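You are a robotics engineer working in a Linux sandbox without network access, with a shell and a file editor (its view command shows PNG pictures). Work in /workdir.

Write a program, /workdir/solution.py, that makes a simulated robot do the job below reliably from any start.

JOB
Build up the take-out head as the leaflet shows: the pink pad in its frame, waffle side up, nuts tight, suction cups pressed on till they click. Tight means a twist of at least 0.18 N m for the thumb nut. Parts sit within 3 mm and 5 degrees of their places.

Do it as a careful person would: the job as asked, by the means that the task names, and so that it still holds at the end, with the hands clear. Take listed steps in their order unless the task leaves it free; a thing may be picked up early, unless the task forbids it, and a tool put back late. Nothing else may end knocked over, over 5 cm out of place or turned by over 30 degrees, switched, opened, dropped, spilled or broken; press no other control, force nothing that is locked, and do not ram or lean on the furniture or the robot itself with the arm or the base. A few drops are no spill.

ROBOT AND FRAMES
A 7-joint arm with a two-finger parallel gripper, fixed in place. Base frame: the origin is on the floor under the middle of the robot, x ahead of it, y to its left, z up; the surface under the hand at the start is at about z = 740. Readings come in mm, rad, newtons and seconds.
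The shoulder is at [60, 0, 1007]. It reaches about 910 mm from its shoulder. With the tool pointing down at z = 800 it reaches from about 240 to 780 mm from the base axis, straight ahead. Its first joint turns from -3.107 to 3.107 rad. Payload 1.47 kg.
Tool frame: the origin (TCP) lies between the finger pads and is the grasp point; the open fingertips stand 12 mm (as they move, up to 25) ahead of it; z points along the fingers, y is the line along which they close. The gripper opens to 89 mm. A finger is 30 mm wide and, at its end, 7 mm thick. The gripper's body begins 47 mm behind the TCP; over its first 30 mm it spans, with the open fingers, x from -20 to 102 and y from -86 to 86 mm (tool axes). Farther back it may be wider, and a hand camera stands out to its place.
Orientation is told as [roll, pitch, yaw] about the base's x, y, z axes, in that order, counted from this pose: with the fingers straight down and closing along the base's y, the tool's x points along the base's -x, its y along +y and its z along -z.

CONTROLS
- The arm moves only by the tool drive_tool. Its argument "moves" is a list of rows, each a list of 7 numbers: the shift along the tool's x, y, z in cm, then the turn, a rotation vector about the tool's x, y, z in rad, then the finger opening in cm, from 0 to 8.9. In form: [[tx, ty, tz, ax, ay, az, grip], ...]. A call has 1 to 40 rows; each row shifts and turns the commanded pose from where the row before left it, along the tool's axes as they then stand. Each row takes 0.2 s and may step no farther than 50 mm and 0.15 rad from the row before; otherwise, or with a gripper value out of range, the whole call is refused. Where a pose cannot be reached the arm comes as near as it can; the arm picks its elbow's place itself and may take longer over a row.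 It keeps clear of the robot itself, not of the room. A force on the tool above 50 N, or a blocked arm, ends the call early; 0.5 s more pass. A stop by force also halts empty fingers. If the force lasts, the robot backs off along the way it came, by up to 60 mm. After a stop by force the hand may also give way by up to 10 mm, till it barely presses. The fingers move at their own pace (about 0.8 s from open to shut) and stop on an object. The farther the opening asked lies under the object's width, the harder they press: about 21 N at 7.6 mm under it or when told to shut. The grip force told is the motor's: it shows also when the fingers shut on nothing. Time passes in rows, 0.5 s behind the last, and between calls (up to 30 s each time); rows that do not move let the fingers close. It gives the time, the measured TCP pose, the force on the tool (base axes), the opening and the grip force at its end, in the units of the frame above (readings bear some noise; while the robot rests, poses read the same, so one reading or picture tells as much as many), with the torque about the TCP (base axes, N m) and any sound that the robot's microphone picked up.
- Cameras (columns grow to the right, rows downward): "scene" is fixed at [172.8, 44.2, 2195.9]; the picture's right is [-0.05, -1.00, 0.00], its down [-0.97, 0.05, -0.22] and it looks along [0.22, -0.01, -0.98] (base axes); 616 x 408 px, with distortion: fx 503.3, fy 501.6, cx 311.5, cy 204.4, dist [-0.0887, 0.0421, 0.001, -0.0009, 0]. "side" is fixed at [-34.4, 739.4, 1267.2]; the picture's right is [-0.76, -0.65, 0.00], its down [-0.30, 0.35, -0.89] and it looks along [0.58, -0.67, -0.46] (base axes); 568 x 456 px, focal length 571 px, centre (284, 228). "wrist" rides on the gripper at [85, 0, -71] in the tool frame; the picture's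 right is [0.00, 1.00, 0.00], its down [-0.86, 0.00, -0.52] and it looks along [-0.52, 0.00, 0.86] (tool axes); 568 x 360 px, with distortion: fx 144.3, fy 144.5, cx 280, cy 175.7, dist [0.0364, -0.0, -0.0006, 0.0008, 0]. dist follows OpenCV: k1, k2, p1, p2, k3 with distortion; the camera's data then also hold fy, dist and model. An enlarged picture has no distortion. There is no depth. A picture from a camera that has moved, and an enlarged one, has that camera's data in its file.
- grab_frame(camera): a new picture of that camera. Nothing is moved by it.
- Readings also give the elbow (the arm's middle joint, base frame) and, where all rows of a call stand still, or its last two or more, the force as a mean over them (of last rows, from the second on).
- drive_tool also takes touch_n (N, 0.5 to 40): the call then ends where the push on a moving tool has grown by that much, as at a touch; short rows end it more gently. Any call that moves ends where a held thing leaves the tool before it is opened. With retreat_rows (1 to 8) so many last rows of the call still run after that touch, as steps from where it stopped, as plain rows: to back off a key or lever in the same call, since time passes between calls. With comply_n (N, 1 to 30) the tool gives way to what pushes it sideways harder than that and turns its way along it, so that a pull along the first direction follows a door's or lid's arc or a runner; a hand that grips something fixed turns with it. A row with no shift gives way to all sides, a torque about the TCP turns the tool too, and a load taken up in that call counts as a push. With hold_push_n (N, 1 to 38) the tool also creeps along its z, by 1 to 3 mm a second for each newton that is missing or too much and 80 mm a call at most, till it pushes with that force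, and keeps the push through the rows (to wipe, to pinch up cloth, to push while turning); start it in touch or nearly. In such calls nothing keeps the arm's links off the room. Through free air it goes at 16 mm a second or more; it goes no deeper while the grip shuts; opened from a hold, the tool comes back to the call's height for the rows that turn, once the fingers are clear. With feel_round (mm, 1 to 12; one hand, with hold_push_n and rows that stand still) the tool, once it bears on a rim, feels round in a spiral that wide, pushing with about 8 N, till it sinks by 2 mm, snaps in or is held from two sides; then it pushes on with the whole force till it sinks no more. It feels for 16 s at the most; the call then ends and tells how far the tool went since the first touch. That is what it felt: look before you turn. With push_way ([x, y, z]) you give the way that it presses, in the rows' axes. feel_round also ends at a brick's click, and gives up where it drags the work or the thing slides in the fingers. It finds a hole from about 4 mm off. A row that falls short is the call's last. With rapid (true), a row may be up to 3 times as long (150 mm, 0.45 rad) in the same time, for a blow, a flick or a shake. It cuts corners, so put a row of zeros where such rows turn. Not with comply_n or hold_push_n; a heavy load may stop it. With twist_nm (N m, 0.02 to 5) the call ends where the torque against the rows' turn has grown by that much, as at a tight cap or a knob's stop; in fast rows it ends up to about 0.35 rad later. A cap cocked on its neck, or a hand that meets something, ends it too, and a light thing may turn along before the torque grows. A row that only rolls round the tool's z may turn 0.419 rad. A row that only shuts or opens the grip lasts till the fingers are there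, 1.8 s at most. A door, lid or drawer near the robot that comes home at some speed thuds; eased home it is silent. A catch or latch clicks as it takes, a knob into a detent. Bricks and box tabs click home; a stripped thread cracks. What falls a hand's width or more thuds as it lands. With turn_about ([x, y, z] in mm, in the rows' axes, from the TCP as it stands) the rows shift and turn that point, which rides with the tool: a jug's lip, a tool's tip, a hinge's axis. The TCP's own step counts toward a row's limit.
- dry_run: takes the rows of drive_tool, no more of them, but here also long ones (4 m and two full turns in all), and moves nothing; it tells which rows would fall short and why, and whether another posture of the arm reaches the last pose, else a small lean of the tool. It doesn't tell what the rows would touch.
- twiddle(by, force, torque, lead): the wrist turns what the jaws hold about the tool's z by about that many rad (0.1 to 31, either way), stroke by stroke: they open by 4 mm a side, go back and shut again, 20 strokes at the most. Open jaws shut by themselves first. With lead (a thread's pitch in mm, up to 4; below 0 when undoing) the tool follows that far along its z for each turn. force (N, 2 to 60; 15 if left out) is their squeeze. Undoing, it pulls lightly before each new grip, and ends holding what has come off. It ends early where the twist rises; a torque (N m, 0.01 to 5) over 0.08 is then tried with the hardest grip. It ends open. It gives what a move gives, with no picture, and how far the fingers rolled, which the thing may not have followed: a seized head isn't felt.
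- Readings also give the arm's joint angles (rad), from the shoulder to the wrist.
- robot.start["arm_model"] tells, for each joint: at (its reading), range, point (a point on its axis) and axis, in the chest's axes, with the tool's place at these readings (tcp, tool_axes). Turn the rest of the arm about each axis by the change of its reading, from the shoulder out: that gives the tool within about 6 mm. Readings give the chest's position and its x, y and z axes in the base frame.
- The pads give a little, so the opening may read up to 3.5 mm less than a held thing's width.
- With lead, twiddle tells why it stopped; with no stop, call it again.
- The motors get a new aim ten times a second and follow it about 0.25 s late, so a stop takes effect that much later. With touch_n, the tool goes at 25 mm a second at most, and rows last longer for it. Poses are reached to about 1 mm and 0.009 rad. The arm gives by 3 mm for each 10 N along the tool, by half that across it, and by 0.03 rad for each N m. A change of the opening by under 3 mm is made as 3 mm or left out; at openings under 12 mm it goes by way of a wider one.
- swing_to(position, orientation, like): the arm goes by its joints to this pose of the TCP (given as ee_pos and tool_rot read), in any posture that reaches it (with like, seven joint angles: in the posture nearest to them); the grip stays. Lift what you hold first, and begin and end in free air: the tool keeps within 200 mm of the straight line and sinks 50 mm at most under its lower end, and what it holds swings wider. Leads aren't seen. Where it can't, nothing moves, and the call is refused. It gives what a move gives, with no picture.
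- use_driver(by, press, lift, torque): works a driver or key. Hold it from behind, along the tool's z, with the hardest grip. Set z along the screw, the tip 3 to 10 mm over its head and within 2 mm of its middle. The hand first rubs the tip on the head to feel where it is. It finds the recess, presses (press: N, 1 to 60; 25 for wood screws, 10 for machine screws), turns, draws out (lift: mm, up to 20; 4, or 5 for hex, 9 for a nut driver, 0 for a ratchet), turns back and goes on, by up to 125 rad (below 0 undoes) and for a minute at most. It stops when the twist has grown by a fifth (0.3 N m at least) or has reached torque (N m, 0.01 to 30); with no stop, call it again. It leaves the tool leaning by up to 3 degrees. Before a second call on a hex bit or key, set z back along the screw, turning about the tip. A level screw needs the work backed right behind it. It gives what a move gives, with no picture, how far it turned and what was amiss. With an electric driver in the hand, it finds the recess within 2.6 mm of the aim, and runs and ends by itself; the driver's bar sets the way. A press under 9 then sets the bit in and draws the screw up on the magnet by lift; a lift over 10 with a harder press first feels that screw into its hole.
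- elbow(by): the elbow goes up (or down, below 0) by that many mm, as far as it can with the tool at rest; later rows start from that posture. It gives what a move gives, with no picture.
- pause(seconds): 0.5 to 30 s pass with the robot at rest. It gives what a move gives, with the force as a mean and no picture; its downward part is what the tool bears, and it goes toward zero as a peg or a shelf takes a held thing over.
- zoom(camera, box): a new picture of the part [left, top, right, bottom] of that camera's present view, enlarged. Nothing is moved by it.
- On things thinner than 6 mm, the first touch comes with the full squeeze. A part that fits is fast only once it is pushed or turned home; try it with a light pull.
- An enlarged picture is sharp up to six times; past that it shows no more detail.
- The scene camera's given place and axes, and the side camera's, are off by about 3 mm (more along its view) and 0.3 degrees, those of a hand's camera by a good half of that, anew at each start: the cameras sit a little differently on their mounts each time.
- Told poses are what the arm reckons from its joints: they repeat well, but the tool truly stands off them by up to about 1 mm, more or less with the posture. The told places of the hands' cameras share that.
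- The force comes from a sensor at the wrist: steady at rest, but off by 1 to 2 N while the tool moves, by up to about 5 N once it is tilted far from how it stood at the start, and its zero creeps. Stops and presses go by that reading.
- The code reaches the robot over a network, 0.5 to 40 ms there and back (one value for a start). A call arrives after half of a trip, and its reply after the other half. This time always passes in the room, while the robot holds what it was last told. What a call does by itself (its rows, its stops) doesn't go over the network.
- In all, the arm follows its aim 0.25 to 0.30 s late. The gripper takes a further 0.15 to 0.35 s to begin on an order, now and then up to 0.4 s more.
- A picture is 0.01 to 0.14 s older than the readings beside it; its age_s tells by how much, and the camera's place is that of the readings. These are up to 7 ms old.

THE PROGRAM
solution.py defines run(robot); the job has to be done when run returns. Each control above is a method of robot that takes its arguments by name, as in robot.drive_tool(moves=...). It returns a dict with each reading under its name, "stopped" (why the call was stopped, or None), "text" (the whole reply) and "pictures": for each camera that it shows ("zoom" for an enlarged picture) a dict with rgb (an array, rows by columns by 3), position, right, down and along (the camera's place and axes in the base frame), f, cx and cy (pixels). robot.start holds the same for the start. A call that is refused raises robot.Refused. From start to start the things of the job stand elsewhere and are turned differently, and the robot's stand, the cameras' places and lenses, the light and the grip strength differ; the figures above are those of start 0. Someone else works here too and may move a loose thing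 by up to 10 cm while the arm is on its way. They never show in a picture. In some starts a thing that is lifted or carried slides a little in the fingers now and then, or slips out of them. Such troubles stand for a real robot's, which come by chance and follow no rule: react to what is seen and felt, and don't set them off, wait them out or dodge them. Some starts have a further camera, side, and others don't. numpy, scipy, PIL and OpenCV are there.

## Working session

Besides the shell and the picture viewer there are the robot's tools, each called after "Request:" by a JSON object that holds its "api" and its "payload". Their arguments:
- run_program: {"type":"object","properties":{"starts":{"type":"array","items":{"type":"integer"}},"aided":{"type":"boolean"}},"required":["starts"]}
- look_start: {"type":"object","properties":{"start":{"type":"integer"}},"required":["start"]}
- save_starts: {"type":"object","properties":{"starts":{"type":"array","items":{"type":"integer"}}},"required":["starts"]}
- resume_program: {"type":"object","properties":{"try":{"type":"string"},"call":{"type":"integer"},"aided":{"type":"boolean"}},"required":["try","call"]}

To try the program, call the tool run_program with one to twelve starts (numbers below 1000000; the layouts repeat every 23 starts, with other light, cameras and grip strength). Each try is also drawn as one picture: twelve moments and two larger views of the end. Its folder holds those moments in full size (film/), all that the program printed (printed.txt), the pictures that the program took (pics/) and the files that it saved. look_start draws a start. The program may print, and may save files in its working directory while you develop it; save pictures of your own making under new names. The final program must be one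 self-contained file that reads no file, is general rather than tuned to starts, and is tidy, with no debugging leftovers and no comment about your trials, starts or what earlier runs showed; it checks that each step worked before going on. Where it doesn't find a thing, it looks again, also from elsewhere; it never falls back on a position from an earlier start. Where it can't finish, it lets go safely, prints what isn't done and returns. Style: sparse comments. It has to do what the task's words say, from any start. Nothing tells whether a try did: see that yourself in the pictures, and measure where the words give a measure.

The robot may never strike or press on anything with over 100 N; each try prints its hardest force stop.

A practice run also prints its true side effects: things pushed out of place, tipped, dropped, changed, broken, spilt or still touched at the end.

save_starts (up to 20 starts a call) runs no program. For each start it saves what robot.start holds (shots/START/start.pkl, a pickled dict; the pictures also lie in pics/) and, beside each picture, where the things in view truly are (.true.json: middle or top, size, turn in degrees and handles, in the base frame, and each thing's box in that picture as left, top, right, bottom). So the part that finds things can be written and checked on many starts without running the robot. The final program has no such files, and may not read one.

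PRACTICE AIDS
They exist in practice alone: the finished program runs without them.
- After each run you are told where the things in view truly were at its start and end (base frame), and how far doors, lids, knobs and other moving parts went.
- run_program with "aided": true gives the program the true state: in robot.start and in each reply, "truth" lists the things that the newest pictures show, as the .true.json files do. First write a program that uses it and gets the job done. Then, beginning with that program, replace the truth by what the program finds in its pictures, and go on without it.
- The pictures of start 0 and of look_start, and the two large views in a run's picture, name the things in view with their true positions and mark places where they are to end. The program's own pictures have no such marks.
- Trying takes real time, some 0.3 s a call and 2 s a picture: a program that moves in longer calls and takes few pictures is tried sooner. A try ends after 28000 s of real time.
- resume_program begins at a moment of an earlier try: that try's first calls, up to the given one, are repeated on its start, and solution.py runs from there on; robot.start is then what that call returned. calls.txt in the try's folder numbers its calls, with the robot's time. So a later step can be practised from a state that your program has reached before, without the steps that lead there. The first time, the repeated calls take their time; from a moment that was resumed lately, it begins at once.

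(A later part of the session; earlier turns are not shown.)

```bash
cd /workdir && grep -n "^INSERT" runs/025_start24/log.txt | head -20; cat build.sh
```

```text
59:INSERT [619.5 19.8 772.2 y1.570 l0.000] 40.8 1.6 6.0
241:INSERT [619.5 19.8 772.2 y1.570 l0.000] 40.8 1.6 6.0
275:INSERT [620.0 19.2 780.6 y1.570 l0.000] 5 1.6 6.0
308:INSERT [619.5 19.8 784.2 y1.570 l0.000] 28.8 1.6 6.0
471:INSERT [619.5 19.8 784.2 y1.570 l0.000] 28.8 1.6 6.0
519:INSERT [619.5 19.8 784.2 y1.570 l0.000] 28.8 1.6 6.0
687:INSERT [619.5 19.8 784.2 y1.570 l0.000] 28.8 1.6 6.0
736:INSERT [619.5 19.8 784.2 y1.570 l0.000] 28.8 1.6 6.0
784:INSERT [619.5 19.8 784.2 y1.570 l0.000] 28.8 1.6 6.0
833:INSERT [619.5 19.8 784.2 y1.570 l0.000] 28.8 1.6 6.0
908:INSERT [619.5 19.8 784.2 y1.570 l0.000] 28.8 1.6 6.0
943:INSERT [619.4 -33.2 798.2 y1.570 l0.000] 14.8 12.3 3.0
1040:INSERT [619.6 72.8 798.2 y1.570 l0.000] 14.8 12.3 3.0
1158:INSERT [619.4 -88.2 768.3 y3.140 l0.000] 28.5 1.6 6.0
1202:INSERT [619.7 127.8 768.3 y3.140 l0.000] 28.5 1.6 6.0
1250:INSERT [619.4 -88.2 782.3 y1.570 l0.000] 14.5 12.0 3.0
1368:INSERT [619.7 127.8 782.3 y1.570 l0.000] 14.5 12.0 3.0
1483:INSERT [667.4 -87.6 798.3 y0.000 l0.000] 8.0 4.0 14.0
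1522:INSERT [571.0 -87.0 798.3 y0.000 l0.000] 8.0 4.0 14.0
1560:INSERT [571.6 128.2 798.3 y0.000 l0.000] 8.0 4.0 14.0
#!/bin/bash
cd /workdir
if [ "$1" = final ]; then cat src/[a-y]_*.py > solution.py; else cat src/[a-y]_*.py dbg.py $1 > solution.py; fi
python -m py_compile solution.py && wc -l solution.py
```

```bash
cd /workdir && sed -n 455,560p runs/025_start24/log.txt | cut -c1-220
```

```text
LAY pad [620.0 19.2 780.6 y1.570 l0.000] 5
LAY pad frame [619.5 19.8 784.2 y1.570 l0.000] 28.8
CLEAR
PICK <pad frame [579.8 299.8 740.0 y2.095 l0.000]> [619.5 19.8 784.2 y1.570 l0.000]
  #336 dr 8  t614 580.7 299.2 885.3 | -0.0 -0.0 -1.05 F 0.6 0.1 1.0 Mz -0.01 g 64.4 0.0 q3 0.41  
  #337 el 0 by=150 t615 580.0 299.4 885.3 | -0.0 0.0 -1.05 F 0.2 0.7 0.5 Mz 0.0 g 64.4 0.0 q3 0.41  
  #338 dr 5  t617 578.8 300.1 811.4 | 0.0 0.0 -1.04 F 0.1 0.3 0.1 Mz -0.01 g 64.4 0.1 q3 0.38  
  #339 zoom wrist pic 65
EXAMINE <pad frame [579.8 299.8 740.0 y2.095 l0.000]> [579.8 299.8 740.0 y2.095 l0.000] -> ([579.3 300.1 740.0 y2.092 l0.000] 0.94)
  #340 dr 1  t619 579.0 300.7 796.2 | 0.0 0.0 -1.05 F -0.4 0.5 0.5 Mz -0.02 g 64.4 0.0 q3 0.37  
APPROACH <pad frame [579.3 300.1 740.0 y2.092 l0.000]> . -> Way([579.3 300.1 764.2 y2.092 l0.000] 64.6 [0.0 0.0 24.1 y3.142 l0.000])
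  #341 dr 7 touch_n=5 t621 579.6 300.0 763.9 | 0.0 0.0 -1.05 F 0.0 0.9 0.4 Mz -0.01 g 64.4 0.0 q3 0.35  
  #342 dr 2  t623 579.6 300.0 764.0 | 0.0 0.0 -1.05 F -0.1 0.9 0.9 Mz -0.01 g 55.9 27.7 q3 0.35  
  #343 zoom wrist pic 66
IN_HAND [0.2 0.0 24.0 y0.000 l0.003] -> ([-0.3 0.1 24.0 y-0.000 l0.003] 0.87)
  #344 dr 3  t624 579.7 300.1 804.4 | -0.0 0.0 -1.04 F 0.2 0.8 -0.8 Mz 0.0 g 55.9 27.5 q3 0.38  
INSERT [619.5 19.8 784.2 y1.570 l0.000] 28.8 1.6 6.0
  #345 dr 12  t626 586.6 249.4 885.4 | 0.0 -0.0 -1.14 F 0.3 0.4 0.6 Mz 0.0 g 45.3 0.0 q3 0.39 stopped in row 5: the held thing left the tool; the commanded pose is now the measured one 
  #346 dr 5  t628 586.8 249.6 885.2 | -0.0 -0.0 -1.14 F 0.1 0.5 0.2 Mz 0.0 g 0.0 22.1 q3 0.39  
TROUBLE in lay the pad frame slipped out of the fingers
CLEAR_HAND
  #347 dr 2  t629 586.8 249.6 885.2 | -0.0 -0.0 -1.14 F 0.1 0.7 0.2 Mz 0.0 g 6.0 0.0 q3 0.39  
  #348 dr 4  t630 586.2 248.8 915.4 | 0.0 -0.0 -1.14 F 0.2 0.8 0.4 Mz -0.01 g 6.0 0.0 q3 0.4  
  #349 dr 1  t631 586.3 248.9 915.6 | -0.0 -0.0 -1.14 F 0.6 0.9 0.4 Mz -0.01 g 6.0 0.1 q3 0.4  
FIND_LOST
SEARCH pad frame [586.8, 249.6, 747.0]
  #350 dr 1  t632 597.4 227.4 910.1 | -0.0 -0.0 -1.13 F 0.0 1.0 0.3 Mz 0.0 g 29.9 0.2 q3 0.39  
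  #351 dr 3  t634 597.4 227.3 910.2 | -0.0 -0.0 -1.13 F -0.2 0.7 0.4 Mz 0.0 g 29.9 0.1 q3 0.39  
  #352 zoom wrist pic 67
UPDATE . -> .
LOOSE cup(480,-155,740) cup(741,-125,740) cup(753,88,740) cup(610,-401,740) nut(610,-186,740) nut(596,-121,740) nut(733,-361,740) nut(485,-341,740) arm(499,79,740) arm(442,-62,740) *frame(575,298,740)
IDENTIFY pad frame [575.4, 298.06, 747.02]
  #353 dr 20  t644 555.6 312.9 949.7 | -0.01 0.0 2.46 F 0.0 0.5 0.3 Mz -0.01 g 29.9 0.1 q3 0.04  
  #354 dr 3  t645 556.5 314.1 949.9 | 0.0 0.0 2.47 F 0.2 0.4 0.6 Mz 0.0 g 29.9 0.1 q3 0.04  
  #355 zoom wrist pic 68
  #356 dr 5  t647 551.0 300.5 950.6 | 0.0 0.0 3.07 F 0.3 0.4 0.7 Mz 0.0 g 29.9 0.0 q3 0.12  
  #357 dr 3  t648 550.5 299.8 949.6 | -0.0 -0.01 3.06 F 0.4 0.5 0.8 Mz 0.0 g 29.9 0.1 q3 0.12  
  #358 zoom wrist pic 69
  #359 dr 14  t652 579.4 273.9 950.2 | -0.0 0.0 -1.42 F -0.3 0.6 0.7 Mz 0.0 g 29.9 0.1 q3 0.36  
  #360 dr 3  t653 579.5 273.6 950.3 | -0.0 0.0 -1.42 F 0.2 0.7 0.8 Mz 0.0 g 29.9 0.2 q3 0.36  
  #361 zoom wrist pic 70
LOCATE 3 <pad frame [575.3 298.0 740.1 y2.154 l0.017]> up [0.01, 0.02, 1.0] worth 1.26 cpu 97.08
CLEAR
  #362 dr 7  t678 608.0 -1.1 885.2 | 0.0 0.0 -2.06 F 0.3 0.5 1.1 Mz 0.0 g 29.9 0.1 q3 0.13  
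  #363 dr 3  t680 607.7 -3.3 869.1 | 0.0 -0.0 -2.06 F 0.0 0.7 0.3 Mz 0.0 g 29.9 0.0 q3 0.13  
  #364 zoom wrist pic 71
CONFIRM <pad [619.6 19.7 780.4 y1.568 l0.000]> [620.0 19.2 780.6 y1.570 l0.000]
  #365 zoom wrist pic 72
EXAMINE <pad [619.6 19.7 780.4 y1.568 l0.000]> [620.0 19.2 780.6 y1.570 l0.000] -> ([619.3 19.7 780.6 y1.567 l0.003] 0.92)
LAY pad [620.0 19.2 780.6 y1.570 l0.000] 5
LAY pad frame [619.5 19.8 784.2 y1.570 l0.000] 28.8
CLEAR
PICK <pad frame [575.4 298.0 740.0 y2.155 l0.000]> [619.5 19.8 784.2 y1.570 l0.000]
  #366 dr 10  t683 575.6 297.3 884.4 | -0.0 -0.0 -0.98 F 0.3 0.5 0.6 Mz 0.0 g 64.9 0.1 q3 0.41  
  #367 dr 5  t684 575.5 298.0 812.2 | -0.0 -0.0 -0.98 F 0.1 0.6 0.4 Mz 0.0 g 64.9 0.1 q3 0.38  
  #368 zoom wrist pic 73
EXAMINE <pad frame [575.4 298.0 740.0 y2.155 l0.000]> [575.4 298.0 740.0 y2.155 l0.000] -> ([576.1 298.1 740.0 y2.158 l0.000] 0.91)
  #369 dr 1  t686 576.5 298.9 796.5 | 0.0 0.0 -0.99 F 0.2 0.9 0.4 Mz 0.0 g 64.9 0.0 q3 0.38  
APPROACH <pad frame [576.1 298.1 740.0 y2.158 l0.000]> . -> Way([576.1 298.1 764.2 y2.158 l0.000] 64.6 [0.0 0.0 24.1 y3.142 l0.000])
  #370 dr 7 touch_n=5 t688 575.7 298.1 763.9 | 0.0 0.0 -0.99 F 0.0 0.5 0.5 Mz 0.0 g 64.9 0.2 q3 0.36  
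  #371 dr 2  t690 576.0 298.1 764.1 | 0.0 0.0 -0.99 F 0.3 0.7 0.6 Mz -0.02 g 55.9 27.8 q3 0.36  
  #372 zoom wrist pic 74
IN_HAND [-0.2 -0.0 24.1 y-0.000 l0.004] -> ([0.1 0.0 24.1 y0.000 l0.004] 0.89)
  #373 dr 3  t692 576.4 298.2 804.6 | -0.0 0.0 -0.99 F 0.1 0.8 -0.4 Mz 0.0 g 55.9 27.6 q3 0.38  
INSERT [619.5 19.8 784.2 y1.570 l0.000] 28.8 1.6 6.0
  #374 dr 12  t695 620.0 20.2 884.6 | -0.0 0.0 -1.57 F 0.1 0.9 -0.2 Mz 0.0 g 55.9 27.2 q3 0.23  
  #375 el 0 by=150 t696 620.1 19.9 885.6 | 0.0 0.0 -1.57 F 0.3 0.6 -0.2 Mz 0.01 g 55.9 27.7 q3 0.23  
  #376 dr 4  t697 619.4 20.0 857.6 | 0.0 0.0 -1.57 F -0.1 0.8 -0.3 Mz 0.0 g 55.9 27.3 q3 0.22  
  #377 zoom wrist pic 75
IN_HAND [0.1 0.0 31.1 y0.000 l0.004] -> ([0.2 -0.1 23.6 y0.000 l0.006] 0.9)
  #378 dr 3 touch_n=5 t699 619.3 19.7 841.4 | 0.0 -0.0 -1.58 F 0.1 0.3 -0.4 Mz 0.0 g 55.9 27.6 q3 0.22  
  #379 dr 3  t700 619.3 19.7 841.4 | 0.0 0.0 -1.58 F 0.1 0.5 -0.6 Mz 0.01 g 55.9 27.8 q3 0.22  
  #380 dr 12 touch_n=3.5 t703 619.7 19.9 810.6 | 0.0 0.01 -1.58 F -0.3 0.8 1.0 Mz -0.02 g 55.9 27.9 q3 0.21 TOUCH 
  #381 dr 2  t704 619.7 19.9 810.6 | 0.0 0.01 -1.58 F 0.1 1.1 0.7 Mz -0.01 g 55.9 27.3 q3 0.21  
  #382 dr 3  t705 619.8 19.9 810.5 | 0.0 0.01 -1.58 F -0.3 0.9 3.1 Mz 0.0 g 55.9 27.0 q3 0.21  
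  #383 dr 3  t706 619.8 19.9 810.5 | 0.0 0.01 -1.58 F -2.2 0.7 6.8 Mz 0.0 g 55.9 27.6 q3 0.21  
LOWER 808.29 6.0 -> 2.21
  #384 dr 11  t709 620.0 19.7 810.5 | 0.0 0.01 -1.57 F -0.4 0.2 5.0 Mz 0.08 g 55.9 28.3 q3 0.21  
  #385 dr 11  t712 620.2 18.9 810.6 | 0.0 0.01 -1.57 F 0.4 0.5 4.3 Mz 0.03 g 55.9 27.5 q3 0.21  
RUB [619.5 19.9 808.3 y1.570 l0.004] -> False
  #386 dr 1  t713 619.7 18.9 813.0 | 0.0 0.01 -1.57 F -0.1 0.5 0.4 Mz -0.01 g 55.9 27.4 q3 0.21  
  #387 dr 3  t714 620.1 19.8 813.3 | 0.0 0.01 -1.57 F -1.0 0.5 0.1 Mz -0.06 g 55.9 27.6 q3 0.21  
  #388 dr 3 touch_n=3.5 t715 620.2 19.7 810.6 | 0.0 0.01 -1.57 F -0.7 0.1 0.6 Mz -0.06 g 55.9 27.7 q3 0.21 TOUCH 
  #389 dr 2  t716 620.1 19.8 810.6 | 0.0 0.01 -1.57 F -0.6 0.1 0.6 Mz -0.04 g 55.9 27.8 q3 0.21  
  #390 dr 3  t717 620.2 19.8 810.6 | 0.0 0.01 -1.57 F -3.1 0.8 3.0 Mz -0.09 g 55.9 27.5 q3 0.21  
  #391 dr 3  t718 620.2 19.8 810.6 | 0.0 0.01 -1.57 F -3.3 0.0 5.8 Mz -0.07 g 55.9 27.8 q3 0.21  
LOWER 808.29 6.0 -> 2.31
  #392 dr 11  t721 620.2 19.8 810.6 | 0.0 0.01 -1.57 F -1.9 -0.2 4.6 Mz -0.05 g 55.9 28.1 q3 0.21  
  #393 dr 11  t724 620.3 19.3 810.6 | 0.0 0.01 -1.57 F -1.4 -0.5 5.3 Mz 0.08 g 55.9 28.0 q3 0.21  
RUB [619.5 19.9 808.3 y1.570 l0.004] -> False
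  #394 dr 1  t725 619.9 19.3 814.0 | -0.0 0.01 -1.57 F -0.1 0.8 -0.8 Mz 0.0 g 55.9 27.8 q3 0.22  
  #395 dr 3  t726 620.3 20.0 814.3 | -0.0 0.0 -1.57 F -1.7 -1.4 -0.2 Mz 0.04 g 55.9 27.5 q3 0.21  
  #396 dr 3 touch_n=3.5 t727 620.3 20.2 810.5 | 0.0 0.01 -1.57 F -0.4 -0.2 0.7 Mz 0.01 g 55.9 27.8 q3 0.21 TOUCH 
  #397 dr 2  t728 620.3 20.2 810.5 | 0.0 0.0 -1.57 F -0.1 -2.1 0.6 Mz 0.03 g 55.9 27.4 q3 0.21  
  #398 dr 3  t730 620.3 20.2 810.5 | 0.0 0.01 -1.57 F -3.0 -1.8 3.0 Mz 0.02 g 55.9 27.9 q3 0.21  
  #399 dr 3  t731 620.3 20.2 810.5 | 0.0 0.01 -1.57 F -1.3 -1.6 5.1 Mz 0.0 g 55.9 27.7 q3 0.21  
  #400 dr 3  t732 620.3 20.2 810.5 | 0.0 0.01 -1.57 F -0.5 -0.6 6.3 Mz -0.02 g 55.9 27.9 q3 0.21  
LOWER 808.29 6.0 -> 2.21
  #401 dr 11  t735 620.3 20.2 810.5 | 0.0 0.01 -1.57 F -1.6 -0.5 4.6 Mz -0.02 g 55.9 27.3 q3 0.22  
  #402 dr 11  t738 620.2 20.2 810.5 | 0.0 0.0 -1.57 F -0.9 -0.9 5.7 Mz 0.02 g 55.9 27.6 q3 0.22  
RUB [619.5 19.9 808.3 y1.570 l0.004] -> False
  #403 dr 1  t738 620.2 20.2 813.6 | 0.0 0.0 -1.57 F -0.5 -1.6 -0.8 Mz 0.01 g 55.9 28.1 q3 0.22  
  #404 dr 3  t740 619.2 20.0 814.7 | 0.0 0.0 -1.57 F 0.7 -1.9 0.1 Mz 0.0 g 55.9 28.1 q3 0.22  
  #405 dr 3 touch_n=3.5 t741 619.0 20.0 810.5 | 0.0 0.0 -1.57 F 0.6 -0.7 0.9 Mz 0.04 g 55.9 28.0 q3 0.22 TOUCH 
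  #406 dr 2  t742 619.0 20.0 810.5 | 0.0 0.0 -1.57 F 0.6 0.0 0.6 Mz 0.04 g 55.9 27.3 q3 0.22  
  #407 dr 3  t743 619.1 20.0 810.5 | 0.0 0.0 -1.57 F 0.0 0.3 3.2 Mz 0.02 g 55.9 27.9 q3 0.22  
```

```bash
cd /workdir && cat src/h_hand.py
```

```text
# ---------------------------------------------------------------- looking for, taking and putting things

TRAVEL = 885.0     # the height at which the TCP moves about
EMPTY = 7.0        # fingers that shut this far hold nothing
WHOLE_TABLE = (216, -600), (1000, 760)


class Hand:
    def __init__(self, robot):
        self.arm = Arm(robot)
        self.eyes, self.bench = Eyes(robot, self.arm), Bench(self.arm)
        self.thing = self.way = None                    # what is held, and how
        self.planned = self.held = self.seen = None     # its pose in the tool's axes
        self.lost, self.zero = None, np.zeros(3)

    def go(self, *goals, **options):
        self.expect(self.arm.move(*goals, **options))

    def expect(self, stop=None):
        """Raises Trouble if the held thing is gone or the arm was stopped."""
        if self.thing and stop:
            self.arm.drive([], still=5)
        if self.thing and self.arm.gap < EMPTY:
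            thing, self.thing = self.thing, None
            thing.at = flat(*self.arm.at[:2, 3], TABLE)
            self.lose(thing, "slipped out of the fingers")
        if stop:
            raise Trouble(f"the arm was stopped ({stop.split(';')[0]})")

    def lose(self, thing, how):
        self.lost = thing
        raise Trouble(f"the {thing.kind.name} {how}")

    def drawn_in(self, tool, radius):
        place = tool[:3, 3]
        return shifted(tool, -heading(self.arm.bearing(place)) * max(0, self.arm.distance(place) - radius))

    def over(self, tool):
        """The pose at travel height over this one, drawn in as far as the reach asks."""
        tops = [apply(thing.at, thing.kind.corners)[:, 2].max() + 55 for thing in self.bench.loose]
        height = max([TRAVEL] + tops) + (self.thing.kind.radius if self.thing and self.thing.fallen() else 0)
        high = shifted(tool, UP * max(0, height - tool[2, 3]))
        options = (self.drawn_in(high, self.arm.distance(high[:3, 3]) - inward) for inward in range(0, 80, 5))
        return next((option for option in options if self.arm.reaches(option)), high)

    def travel(self, goal):
        arm, ends = self.arm, [self.over(self.arm.aim), self.over(goal)]
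        leaflet = [] if self.bench.leaflet is None else LEAFLET.placed(self.bench.leaflet)
        points = hand_points(round(max(arm.gap, arm.opening)))
        straighten = max(norm(arm.split(end)[0]) for end in ends) > 0.75
        for radius, upright in ((1e4, straighten), (600, straighten), (600, True), (480, True)):
            middle = [self.drawn_in(end @ pose(turn=rot(-arm.split(end)[0] * upright)), radius) for end in ends]
            goals = [ends[0], *middle, ends[1]]
            goals = [goal for goal, before in zip(goals, [arm.aim] + goals) if not np.allclose(goal, before)]
            if all(arm.reaches(tool) and clearance(apply(tool, points), leaflet) > 12 for tool in arm.route(goals)[1::2]):
                break
        self.go(*goals, step=32 if self.thing else 45)
        if abs(arm.joints[2]) > 1.8:
            self.expect(arm.unflip())
        arm.raise_elbow()
        self.go(goal, step=25, still=2)
        self.zero = arm.force

    def park(self):
        place = self.arm.shoulder + 330 * heading(-0.95)
        self.travel(pose((*place[:2], 1020), tool_turn(PI - 0.95)))

    # looking

    def scene_views(self):
        self.park()
        return [self.eyes.look([(x + i, y + j, TABLE) for i in (-115, 115) for j in (-210, 210)], 45, "scene")
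                for x in (355, 585, 815) for y in (-340, 80, 500)]

    def overlook(self, place, half=130.0, distance=170.0, yaws=np.arange(12) * PI / 6):
        """A view of the hand camera of the table round this place, or None."""
        place = np.array([*place[:2], TABLE])
        for tilt in (0, 0.3, 0.6, 0.85):
            turns = [tool_turn(self.arm.bearing(place) + yaw, tilt) for yaw in yaws]
            tools = [pose(place - turn @ (25, 0, distance + 60 * tilt), turn) for turn in turns]
            tool = self.bench.best(tools, 30, watch=place + np.array([(0, 0, 5)]))
            if tool is not None:
                self.arm.opening = 30
                self.travel(tool)
                return self.eyes.look([place, place + 60 * UP], half)
        return None

    def sweep(self):
        """Views of the hand camera all over the table."""
        for radius, count, way in ((400, 5, 1), (600, 7, -1), (780, 7, 1)):
            for bearing in np.linspace(-0.85, 0.95, count)[::way]:
                place = self.arm.shoulder + radius * heading(bearing)
                view = self.overlook(place, 150, 210)
                if view:
                    yield place, view

    def identify(self, kind, place):
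        """Looks from three sides for a thing that lies any way up near this place; tells whether it found one."""
        sides = [PI + side + np.linspace(-0.6, 0.6, 5) for side in (-1.8, 0, 1.8)]
        views = list(filter(None, (self.overlook(place, 2.1 * kind.radius, 140 + kind.radius, yaws) for yaws in sides)))
        thing, worth = locate(views, kind, place, self.bench.solids()) if views else (None, 0)
        if worth < (0.4 if kind.hues else 0.6) or self.bench.knows(thing) or not looks_like(views, thing):
            return False
        thing.least_match, propped = 0.45, clearance(apply(thing.at, kind.shape.points), self.bench.solids()) < 4
        self.bench.loose.append(thing.settle(5, propped))
        return True

    def looks(self, near):
        """Ever wider looks at the table, each as views and the two corners of what they cover."""
        def around(place, half):
            return np.maximum(place[:2] - half, (WHOLE_TABLE[0][0], -1e4)), place[:2] + half

        view = None if near is None else self.overlook(near)
        if view:
            yield [view], *around(near, 170)
        yield self.scene_views(), *WHOLE_TABLE
        for place, view in self.sweep():
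            yield [view], *around(place, 190)

    def suspects(self, kind, near, plan, views, corners):
        """Places where a fallen thing of this kind may lie."""
        bench = self.bench
        if not kind.hues:
            bars = [at[:3, 3] for at in plan.outlines(EDGEWISE, 14, 6, True)
                    if plan.has_colour(ARM, at, 0.75) and clearance(apply(at, [5 * UP]), bench.solids()) > 3]
            middles = [apply(bench.head, (x, 0, 0)) for x in (-70, 70)]
            return bars[:1] if len(views) == 1 else bars[:2] + ([] if near is None else [near]) + middles
        on_head = [at for at in Plan(views, *corners, 55).blobs(kind) if (np.abs((inverse(bench.head) @ at)[:2, 3]) < (150, 80)).all()]
        known = [thing.middle()[:2] for thing in bench.loose + bench.built if thing.kind is kind]
        return [at[:3, 3] for at in plan.blobs(kind) + on_head if all(norm(at[:2, 3] - place) > 14 for place in known)]

    def search(self, kind, near=None):
        """Looks for what is missing of this kind, first near the place where it was last."""
        bench, in_vain = self.bench, []

        def check(kind, place):
            if bench.missing(kind) and all(other is not kind or norm(place[:2] - spot) > kind.radius / 2 for other, spot in in_vain):
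                if not self.identify(kind, place):
                    in_vain.append((kind, place[:2]))

        for count, (views, *corners) in enumerate(self.looks(near)):
            plan = Plan(views, *corners, 14, bench.standing())
            for thing in bench.update(plan):
                bench.loose.remove(thing)
                check(thing.kind, thing.middle())
            for place in self.suspects(kind, near, plan, views, corners):
                check(kind, place)
            if not any(map(bench.missing, KINDS if count == 0 and len(views) == 1 else [kind])):
                return

    def examine(self, thing, at, spans, sigmas, margin=12.0):
        """The thing's pose near this one, as the hand camera sees it now, and how well it matches.

        Spans and sigmas count away from the camera, across its view and upward.
        """
        view = self.eyes.look(apply(at, thing.kind.corners), margin)
        scale, axes = np.r_[np.ones(5), not thing.kind.round or abs(at[2, 2]) < 0.99], rot(UP * (yaw_of(view.at) - PI / 2))
        at, match, share = fit(view, thing.kind.shape, at, spans * scale, sigmas * scale, self.bench.solids(thing), axes)
        return at, match * min(1, 3 * share)

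    def sight(self, thing, way):
        """Goes to look at a loose thing; tells whether it stands where it was thought to."""
        self.arm.opening = way.opening
        self.travel(backed(way.tools[0]))
        at, match = self.examine(thing, thing.at, (9, 9, 0, 0, 0, 0.1), (8, 8, 0.3, 0, 0, 0.1), 18)
        shift = moved(thing, at)
        if match < (thing.least_match if shift < 4 else 0.7):
            self.lose(thing, "wasn't where it had been")
        thing.at = at
        return shift < 6

    def in_hand(self, guess, spans, sigmas):
        """Where the held thing seems to be in the tool's axes, and how well it matches there."""
        kind, at = self.thing.kind, self.arm.at @ guess
        view, shape = self.eyes.look(apply(at, kind.corners)), SQUASHED_CUP if kind is CUP else kind.shape
        at, match, _ = fit(view, shape, at, spans, sigmas, axes=at[:3, :3])
        return inverse(self.arm.at) @ at, match

    def follow_slide(self):
        """Takes note of how far the held thing has slid down in the fingers."""
        before, first_match = self.seen
        now, match = self.in_hand(before @ flat(z=-7), (0, 0.6, 8, 0, 0, 0), (0.15, 0.6, 12, 0, 0.004, 0))
        slide = (inverse(before) @ now)[2, 3]
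        if match > 0.7 * first_match and slide < -1:
            self.held = self.held @ flat(z=slide)

    # taking

    def approach(self, thing, ways, goal=None):
        """Looks at the thing and goes down toward it in the first of the ways that will do; gives that way, or None."""
        way = self.bench.choose(thing, ways, goal)
        for _ in range(4):
            if way is None:
                return None
            stayed = self.sight(thing, way)
            first, way = way, self.bench.choose(thing, ways, goal)
            if way and stayed and way.opening == first.opening and alike(first.tools[0], way.tools[0], 12, 0.3):
                self.bench.shunned.append(way.tools[0])
                self.go(backed(way.tools[0], 32), step=20)
                return way
        raise Trouble(f"the {thing.kind.name} doesn't stay put")

    def pick(self, thing, goal=None):
        """Takes and lifts the thing, in a hold that also suits its goal; tells whether there was one."""
        arm, bench, fallen = self.arm, self.bench, thing.fallen()
        way = self.approach(thing, any_ways, goal)
        if way is None:
            return False
        tool, width, way_out = way.tools[0], way.opening - SPARE, np.zeros(3)
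        if thing.foot() < 5 and bench.headroom(thing) < 2:
            slides = bench.slides(thing, tool, width, (12, 24, 42))
            way_out = min(slides, key=lambda slide: norm(slide[0]) - 8 * min(slide[1], 6), default=[way_out])[0]
        if arm.move(tool, step=5, touch_n=5):
            self.lose(thing, "couldn't be reached without touching something")
        arm.grip(0)
        if not (EMPTY if fallen else width - 8) < arm.gap < width + 4:
            self.lose(thing, "wasn't caught by the fingers")
        bench.shunned.pop()
        # the fingers square the part and bring it to their middle
        error = inverse(arm.at) @ tool
        self.planned = inverse(tool) @ thing.at
        self.held = pose(error[:3, 3] * (1, 0, 1), rot(rotvec(error[:3, :3]) * (0, 1, 0))) @ self.planned
        bench.loose.remove(thing)
        self.thing, self.way = thing, way
        if goal is not None:
            self.seen = self.in_hand(self.held, (3, 0.8, 0, 0, 0, 0), (3, 0.6, 0, 0, 0, 0))
        if way_out.any():
            self.go(shifted(tool, 0.5 * UP), shifted(tool, way_out + 0.5 * UP), step=6)
        self.go(shifted(tool, way_out + 40 * UP), step=15)
        return True

    def drag(self, thing):
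        """Draws a part along the table to where it can be taken."""
        arm, bench = self.arm, self.bench

        def cost(slide):
            shift, room = slide
            return max(0, arm.distance(thing.middle() + shift) - 660) + 3 * max(0, 35 - room) + 0.15 * norm(shift)

        way = self.approach(thing, bench.handles)
        if way is None:
            raise Trouble(f"the hand can't get at the {thing.kind.name}")
        tool, slides = way.tools[0], list(bench.slides(thing, way.tools[0], way.opening, range(30, 241, 30)))
        if not slides:
            raise Trouble(f"the {thing.kind.name} is hemmed in")
        shift = min(slides, key=cost)[0]
        if thing.kind in (FRAME, ARM) and not thing.fallen():
            self.go(tool, step=5, touch_n=5)
            arm.grip(0)
        else:
            self.go(backed(tool, 8), step=5, touch_n=5)
            self.lower(tool[2, 3] - 1, 2.0 if thing.kind is PLATE else 5.0, -6)
        slack = shift / norm(shift) * (not way.opening)
        stop = arm.shift(shift + 12 * slack, step=5, touch_n=14)
        thing.at = shifted(thing.at, shift * ((arm.at - tool)[:3, 3] @ shift / (shift @ shift) if stop else 1))
        arm.move(shifted(arm.at, -2 * slack))
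        arm.grip(way.opening)
        self.go(backed(arm.aim), step=15)
        bench.loose.remove(thing)
        self.search(thing.kind, thing.middle())

    def fetch(self, thing):
        """Brings a thing out into the open and nearer to upright, or else moves away what crowds it."""
        points = apply(thing.at, thing.kind.shape.points)
        crowd = [other for other in self.bench.loose if other is not thing and clearance(points, other.solids()) < 35]
        if any(map(self.pick, [thing] + crowd)):
            self.set_down()
        else:
            self.drag(thing)

    # putting

    def lower(self, height, force, least=-2.5):
        """Sinks toward this height of the TCP, giving way sideways, till the hand bears that force or something clicks.

        Gives how far over the height it stays.
        """
        arm, clicks, touched = self.arm, self.arm.clicks, np.inf
        for _ in range(30):
            load, left = arm.force - self.zero, arm.at[2, 3] - height
            if load[2] > force or left < least + 0.7 or arm.clicks > clicks:
                break
            if load[2] < 1.2 and 2 < left < touched - 1.5:
                arm.shift(UP * (height + least - arm.aim[2, 3]), step=3, touch_n=3.5)
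                self.expect(arm.drive([], still=2))
                touched = arm.at[2, 3] - height
            else:
                self.expect(arm.shift(np.r_[0.25 * load[:2], -1.5], still=2))
        return arm.at[2, 3] - height

    def let_go(self, slack=0.0):
        """Eases off, opens the fingers and stands back; gives the thing."""
        thing, arm = self.thing, self.arm
        arm.move(arm.at)
        self.thing, thing.at, thing.least_match = None, arm.at @ self.held, 0.75
        self.bench.loose.append(thing.settle(slack))
        arm.grip(self.way.opening)
        self.go(backed(arm.aim), step=15, still=2)
        return thing

    def set_down(self):
        """Puts the held thing on a free part of the table."""
        tool = self.bench.parking(self.thing, self.way, self.arm.at[:3, 3])
        if tool is None:
            raise Trouble(f"there is no room to put the {self.thing.kind.name} down")
        self.travel(shifted(tool, 30 * UP))
        self.lower(tool[2, 3], 2.5)
        self.let_go(30)
        self.go(self.over(self.arm.aim), step=25)

    def insert(self, goal, entry, depth, force):
        """Brings the held thing to its goal, which it enters from entry mm over it, till at most depth are left."""
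        kind, tool, clicks = self.thing.kind, self.bench.placing(self.thing, goal, self.way), self.arm.clicks
        if tool is None:
            raise Trouble(f"the hand can't get at the place of the {kind.name}")
        self.travel(shifted(tool, UP * max(entry + 20, 40)))
        self.follow_slide()
        tool = tool @ self.planned @ inverse(self.held)
        self.arm.move(shifted(tool, UP * (entry + 4)), step=8, touch_n=5)
        offsets = [(0, 0, 0)] + [radius * heading(k * 2 * PI / n) for radius, n in ((1.3, 4), (2.6, 6)) for k in range(n)]
        for offset in offsets:
            self.go(shifted(tool, offset + UP * (self.arm.at[2, 3] - tool[2, 3])), still=2)
            left = self.lower(tool[2, 3], force)
            while left > depth and self.arm.clicks == clicks and self.rub(tool):
                left = self.lower(tool[2, 3], force)
            if left <= depth or self.arm.clicks > clicks:
                return
            self.go(shifted(self.arm.at, 4 * UP))
        self.go(shifted(self.arm.aim, UP * (entry + 10 - left)), step=6)
        raise Trouble(f"the {kind.name} doesn't go into its place")

    def rub(self, tool):
        """Circles with a light push where the held thing has caught; tells whether it sank."""
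        caught = self.arm.at[2, 3]
        middle = shifted(tool, UP * (caught - tool[2, 3] - 2))
        for radius in (1.6, 2.8):
            circle = [shifted(middle, radius * heading(k * PI / 4)) for k in range(9)]
            self.expect(self.arm.drive(circle + [middle], still=1))
            if self.arm.at[2, 3] < caught - 0.9:
                return True
        return False
```

```bash
cd /workdir && cat src/i_job.py
```

```text
# ---------------------------------------------------------------- the job

class Job(Hand):
    def __init__(self, robot):
        super().__init__(robot)
        self.troubles, self.troubled = (Trouble, robot.Refused), False
        self.clicks = 0     # how many clicks had been heard before the present cup

    def find_head(self, views):
        """Finds the leaflet and the head in these views; tells whether the head was there."""
        bench, low, high = self.bench, (300, -450), (900, 650)
        plan = Plan(views, low, high, DECK, bench.standing())
        fits = [fit(plan.view_of(at[:3, 3]), HEAD, at, (8, 8, 0, 0, 0, 0.05), (8, 8, 0.3, 0, 0, 0.05))
                for at in plan.outlines(HEAD, DECK, 5, True)]
        fits = [(match, at) for at, match, share in fits if match > 0.58 and share > 0.5]
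        bench.head = max(fits, key=lambda pair: pair[0])[1] if fits else None
        return bool(fits)

    def find_leaflet(self, view):
        guesses = [flat(840, 150, TABLE, turn - PI / 2) for turn in (-0.25, 0, 0.25)]
        fits = [fit(view, LEAFLET, at, (130, 420, 0, 0, 0, 0.15), (100, 100, 0.5, 0, 0, 0.2)) for at in guesses]
        at, match, share = max(fits, key=lambda result: result[1])
        self.bench.leaflet = at if match > 0.55 and share > 0.3 else None
        return self.bench.leaflet is not None

    def survey(self):
        arm, bench, eyes = self.arm, self.bench, self.eyes
        arm.unwind()
        views = self.scene_views()
        if not self.find_leaflet(eyes.look([(x, y, TABLE + z) for x, z in ((650, 0), (1100, 270)) for y in (-400, 700)], 0, "scene")):
            self.travel(pose((480, 150, 1040), tool_turn(PI + 0.3, 0.9)))
            self.find_leaflet(eyes.look([(850, y, TABLE + z) for z in (0, 270) for y in (-400, 700)]))
        if not self.find_head(views) and not any(self.find_head([view]) for _, view in self.sweep()):
            raise Trouble("the head wasn't found")
        rough, shots = bench.head, []
        arm.opening = 60
        corners = apply(rough, [(x, y, z) for x in (-128, 128) for y in (-40, 40) for z in (10, 60)])
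        for yaw, height, along in ((0.8, 125, 60), (2.35, 125, -60), (3.9, 125, 60), (5.5, 125, -60), (4.7, 200, 110), (1.6, 200, -110)):
            place = apply(rough, (along, 0, height))
            self.travel(self.over(pose(place, tool_turn(arm.bearing(place) + yaw))))
            shots.append(eyes.look(corners, 8))
        bench.head = eyes.calibrate(shots, rough)
        error = np.r_[(bench.head - rough)[:2, 3], 0]
        eyes.scene = shifted(eyes.scene, error)
        for view in views:
            view.at = eyes.scene
        if bench.leaflet is not None:
            bench.leaflet = shifted(bench.leaflet, error)
        bench.update(Plan(views, *WHOLE_TABLE, 14, bench.standing()))
        for kind in KINDS:
            if bench.missing(kind):
                self.search(kind)

    def take(self, kind, goal):
        """Takes a thing of this kind in a hold that suits its goal; one that has fallen comes first."""
        def cost(thing):
            return norm(thing.middle() - goal[:3, 3]) + 500 * thing.failures - 1500 * thing.fallen()

        for _ in range(8):
            if not any(thing.kind is kind for thing in self.bench.loose):
                self.search(kind)
            thing = min((thing for thing in self.bench.loose if thing.kind is kind), key=cost, default=None)
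            if thing is None:
                raise Trouble(f"no {kind.name} was found")
            thing.failures += 1
            if not thing.fallen() and self.pick(thing, goal):
                thing.failures -= 1
                return
            self.fetch(thing)
        raise Trouble(f"no {kind.name} could be taken")

    def confirm(self, thing, goal):
        """Checks that the thing sits at its goal."""
        guess = goal @ flat(yaw=PI * round(yaw_of(inverse(goal) @ thing.at) / PI))
        at, match = self.examine(thing, guess, (2, 2, 0, 0, 0, 0.02), (1.5, 1.5, 0.5, 0.02, 0.02, 0.02))
        off = inverse(guess) @ at
        if match < 0.5 or norm(off[:3, 3]) > 2 or norm(rotvec(off[:3, :3])) > 0.04:
            self.lose(thing, "doesn't sit in its place")
        thing.at = levelled(at)
        return thing

    def already_at(self, kind, goal, above):
        """The thing that an earlier attempt left on this goal, at most so far above it; or None."""
        for thing in self.bench.loose:
            height = (thing.at - goal)[2, 3]
            if thing.kind is kind and not thing.fallen() and -3 < height < above and moved(thing, shifted(goal, height * UP)) < 2:
                return thing
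        return None

    def clear(self, space=()):
        """Moves loose things off the head and off each other, and away from these solids."""
        for _ in range(8):
            near = [thing for thing in self.bench.loose
                    if thing.foot() > 2 or clearance(apply(thing.at, thing.kind.shape.points), space) < 22]
            if not near:
                return
            self.fetch(max(near, key=Thing.foot))
        raise Trouble("loose parts are in the way")

    def put(self, kind, goal, entry, depth, force):
        self.clear()
        self.take(kind, goal)
        self.insert(goal, entry, depth, force)
        return self.let_go()

    def lay(self, kind, goal, entry):
        return self.already_at(kind, goal, 2) or self.confirm(self.put(kind, goal, entry, 1.6, 6.0), goal)

    def lay_pad_and_frame(self):
        """Lays both; after any trouble with the frame it first checks that the pad is still in its pocket."""
        bench, top = self.bench, DECK + PLATE.height
        pocket = flat(*bench.built[0].at[:2, 3], bench.head[2, 3] + DECK + POCKET, yaw_of(bench.head))
        seat, pad = bench.head @ flat(z=top), bench.built[-1]
        if pad.kind is PAD and not self.already_at(FRAME, seat, 2):
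            self.clear()
            self.overlook(pad.middle(), 50, 130)
            bench.loose.append(bench.built.pop())
            self.confirm(pad, pocket)
        if bench.built[-1].kind is not PAD:
            bench.build(self.lay(PAD, pocket, 5))
        return self.lay(FRAME, seat, INNER_TIP - top)

    def nut_height(self, nut, seat):
        """How far over its seat the nut stands on the stud."""
        at, match = self.examine(nut, shifted(seat, 7 * UP), (0, 1.5, 9, 0, 0, 0), (0.2, 1, 9, 0, 0, 0))
        if match < 0.5:
            self.lose(nut, "isn't on its stud")
        nut.at = at
        return at[2, 3] - seat[2, 3]

    def arc(self, nut, seat):
        """The poses of the longest clockwise stroke round the seated nut."""
        solids, bearing = self.bench.solids(nut), self.arm.bearing(seat[:3, 3])
        for tilt in (0, 0.17, 0.35, 0.52):
            runs, step = [[]], 0.13 if tilt else 0.4
            for yaw in np.arange(PI + 2.2, PI - 2.21, -step):
                tool = flat(*seat[:3, 3], bearing + yaw) @ hold_of(NUT, tilt)
                if self.arm.reaches(tool, shifted(tool, 15 * UP)) and clearance(apply(tool, hand_points(35)), solids) > 1:
                    runs[-1].append(tool)
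                else:
                    runs.append([])
            run = max(runs, key=len)
            if len(run) * step > 1.1:
                return run, step
        raise Trouble("the hand can't turn the nut")

    def screw(self, seat, entry):
        arm, nut = self.arm, self.already_at(NUT, seat, entry - 1) or self.put(NUT, seat, entry, entry - 2.5, 3.0)
        arc, step = self.arc(nut, seat)
        arm.opening = NUT.width + SPARE
        self.travel(shifted(arc[len(arc) // 2], 35 * UP))
        height = self.nut_height(nut, seat)
        self.go(shifted(arc[0], 35 * UP))
        self.go(shifted(arc[0], height * UP), step=5, touch_n=5)
        feed = PITCH * step * (len(arc) - 1) / (2 * PI)
        for stroke in range(math.ceil(2.5 * entry / feed)):
            arm.grip(0)
            push = 3.0 if height > 5 else 0.5
            stop = arm.drive([shifted(tool, (height - push) * UP) for tool in arc], twist_nm=0.13)
            arm.grip(NUT.width + SPARE)
            done = int(np.argmax([np.trace(tool[:3, :3].T @ arm.at[:3, :3]) for tool in arc]))
            back = [shifted(tool, height * UP) for tool in arc[done::-1]]
            self.expect(arm.drive(arm.route(back[:1]) + back[1:], still=1))
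            height = self.nut_height(nut, seat) if stop or stroke % 3 == 2 else max(0, height - feed)
            if height < 1.3 and (stop or stroke % 3 == 2 and height < 0.5) and self.tighten(seat, arc[0]):
                self.go(backed(arm.aim), step=15)
                return nut
        raise Trouble("the nut doesn't get tight")

    def tighten(self, seat, tool):
        """Turns the nut on, the fingers slipping round it, till it has twice borne the twist; False if it still runs."""
        arm, twists = self.arm, []
        for stroke in range(12):
            self.go(tool)
            zero = arm.twist
            arm.grip(0)
            for angle in np.arange(6) * 0.15 + stroke % 3 * 0.04:
                self.expect(arm.drive([seat @ flat(yaw=-angle - 0.05 * k) @ inverse(seat) @ tool for k in (1, 2, 3)]))
                twists.append(arm.twist - zero)
            arm.grip(NUT.width + SPARE)
            seated = max(twists[-6:]) > TIGHT / 2
            if not seated or sorted(twists)[-2] >= TIGHT:
                break
        else:
            print(f"The fingers slip round a nut at {max(twists):.2f} N m; it may not be tight.")
        self.go(tool)
        return seated

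    def plug(self, seat):
        """Presses a cup onto its fitting: in the fingers, and with the fingertips if it hasn't clicked by then."""
        arm, cup, entry = self.arm, self.already_at(CUP, seat, 5), NIPPLE - SHOULDER
        if cup is None:
            self.clicks = arm.clicks
            cup = self.confirm(self.put(CUP, seat, entry, 4.0, 14.0), seat)
        for force in (16, 24):
            if arm.clicks > self.clicks:
                return cup
            top = seat[:3, 3] + UP * CUP.height
            tools = (self.bench.best([poke(top, yaw, tilt) for yaw in CUP.turns], 0, cup) for tilt in TILTS)
            tool = next((tool for tool in tools if tool is not None), None)
            if tool is not None:
                arm.opening = 0
                self.travel(shifted(tool, 15 * UP))
                self.lower(tool[2, 3], force, -6)
                self.go(backed(tool), step=15)
        if arm.clicks == self.clicks:
            print("A suction cup is on its fitting, but no click was heard.")
        return cup

    def steps(self):
        bench = self.bench
        yield "find the head", self.survey
        head = bench.head
        yield "backing plate", lambda: self.lay(PLATE, head @ flat(z=DECK), INNER_TIP - DECK)
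        yield "pad and frame", self.lay_pad_and_frame
        top = DECK + PLATE.height + FRAME.height
        for side in (-1, 1):
            yield "nut on the frame", lambda: self.screw(head @ flat(side * INNER, 0, top), INNER_TIP - top)
        space = Shape().block(20, 120, 0, 60, -OUTER).block(20, 120, 0, 60, OUTER).placed(head)
        yield "room for the arms", lambda: self.clear(space)
        for side in (-1, 1):
            yield "cup arm", lambda: self.lay(ARM, head @ flat(side * OUTER, 0, GROOVE, PI / 2), OUTER_TIP - GROOVE)
        for side in (-1, 1):
            yield "nut on an arm", lambda: self.screw(head @ flat(side * OUTER, 0, GROOVE + 14), OUTER_TIP - GROOVE - 14)
        for bar, x in itertools.product([thing for thing in bench.built if thing.kind is ARM], (-FITTING, FITTING)):
            yield "suction cup", lambda: self.plug(flat(*apply(bar.at, (x, 0, 0))[:2], head[2, 3] + GROOVE + SHOULDER))

    def clear_hand(self):
        """Gets the hand empty and clear of everything."""
        arm = self.arm
        if self.thing:
            self.expect(arm.shift(UP * max(0, TRAVEL - 20 - arm.aim[2, 3]), step=8))
            self.set_down()
        else:
            arm.grip(max(arm.opening, arm.gap + 6))
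            arm.move(backed(arm.aim, 30), step=8)
            arm.move(self.over(arm.aim), step=25)
            arm.unwind()

    def find_lost(self):
        thing = self.lost
        if thing in self.bench.loose:
            self.bench.loose.remove(thing)
        self.search(thing.kind, thing.middle())
        self.lost = None

    def attempt(self, step, tries):
        """Does a step, putting things right and starting it over after any trouble; tells whether it worked."""
        for _ in range(tries):
            try:
                if self.troubled:
                    self.clear_hand()
                if self.lost:
                    self.find_lost()
                self.troubled = False
                thing = step()
            except self.troubles as trouble:
                print(f"Trouble: {trouble}.")
                self.troubled = True
            else:
                if thing:
                    self.bench.build(thing)
                return True
        return False


def run(robot):
    job = Job(robot)
    for name, step in job.steps():
        if not job.attempt(step, 12):
            print(f"Not done: {name}, and the steps after it.")
            job.lost = None
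            break
    else:
        print("The take-out head is built.")
    job.attempt(job.park, 3)
```

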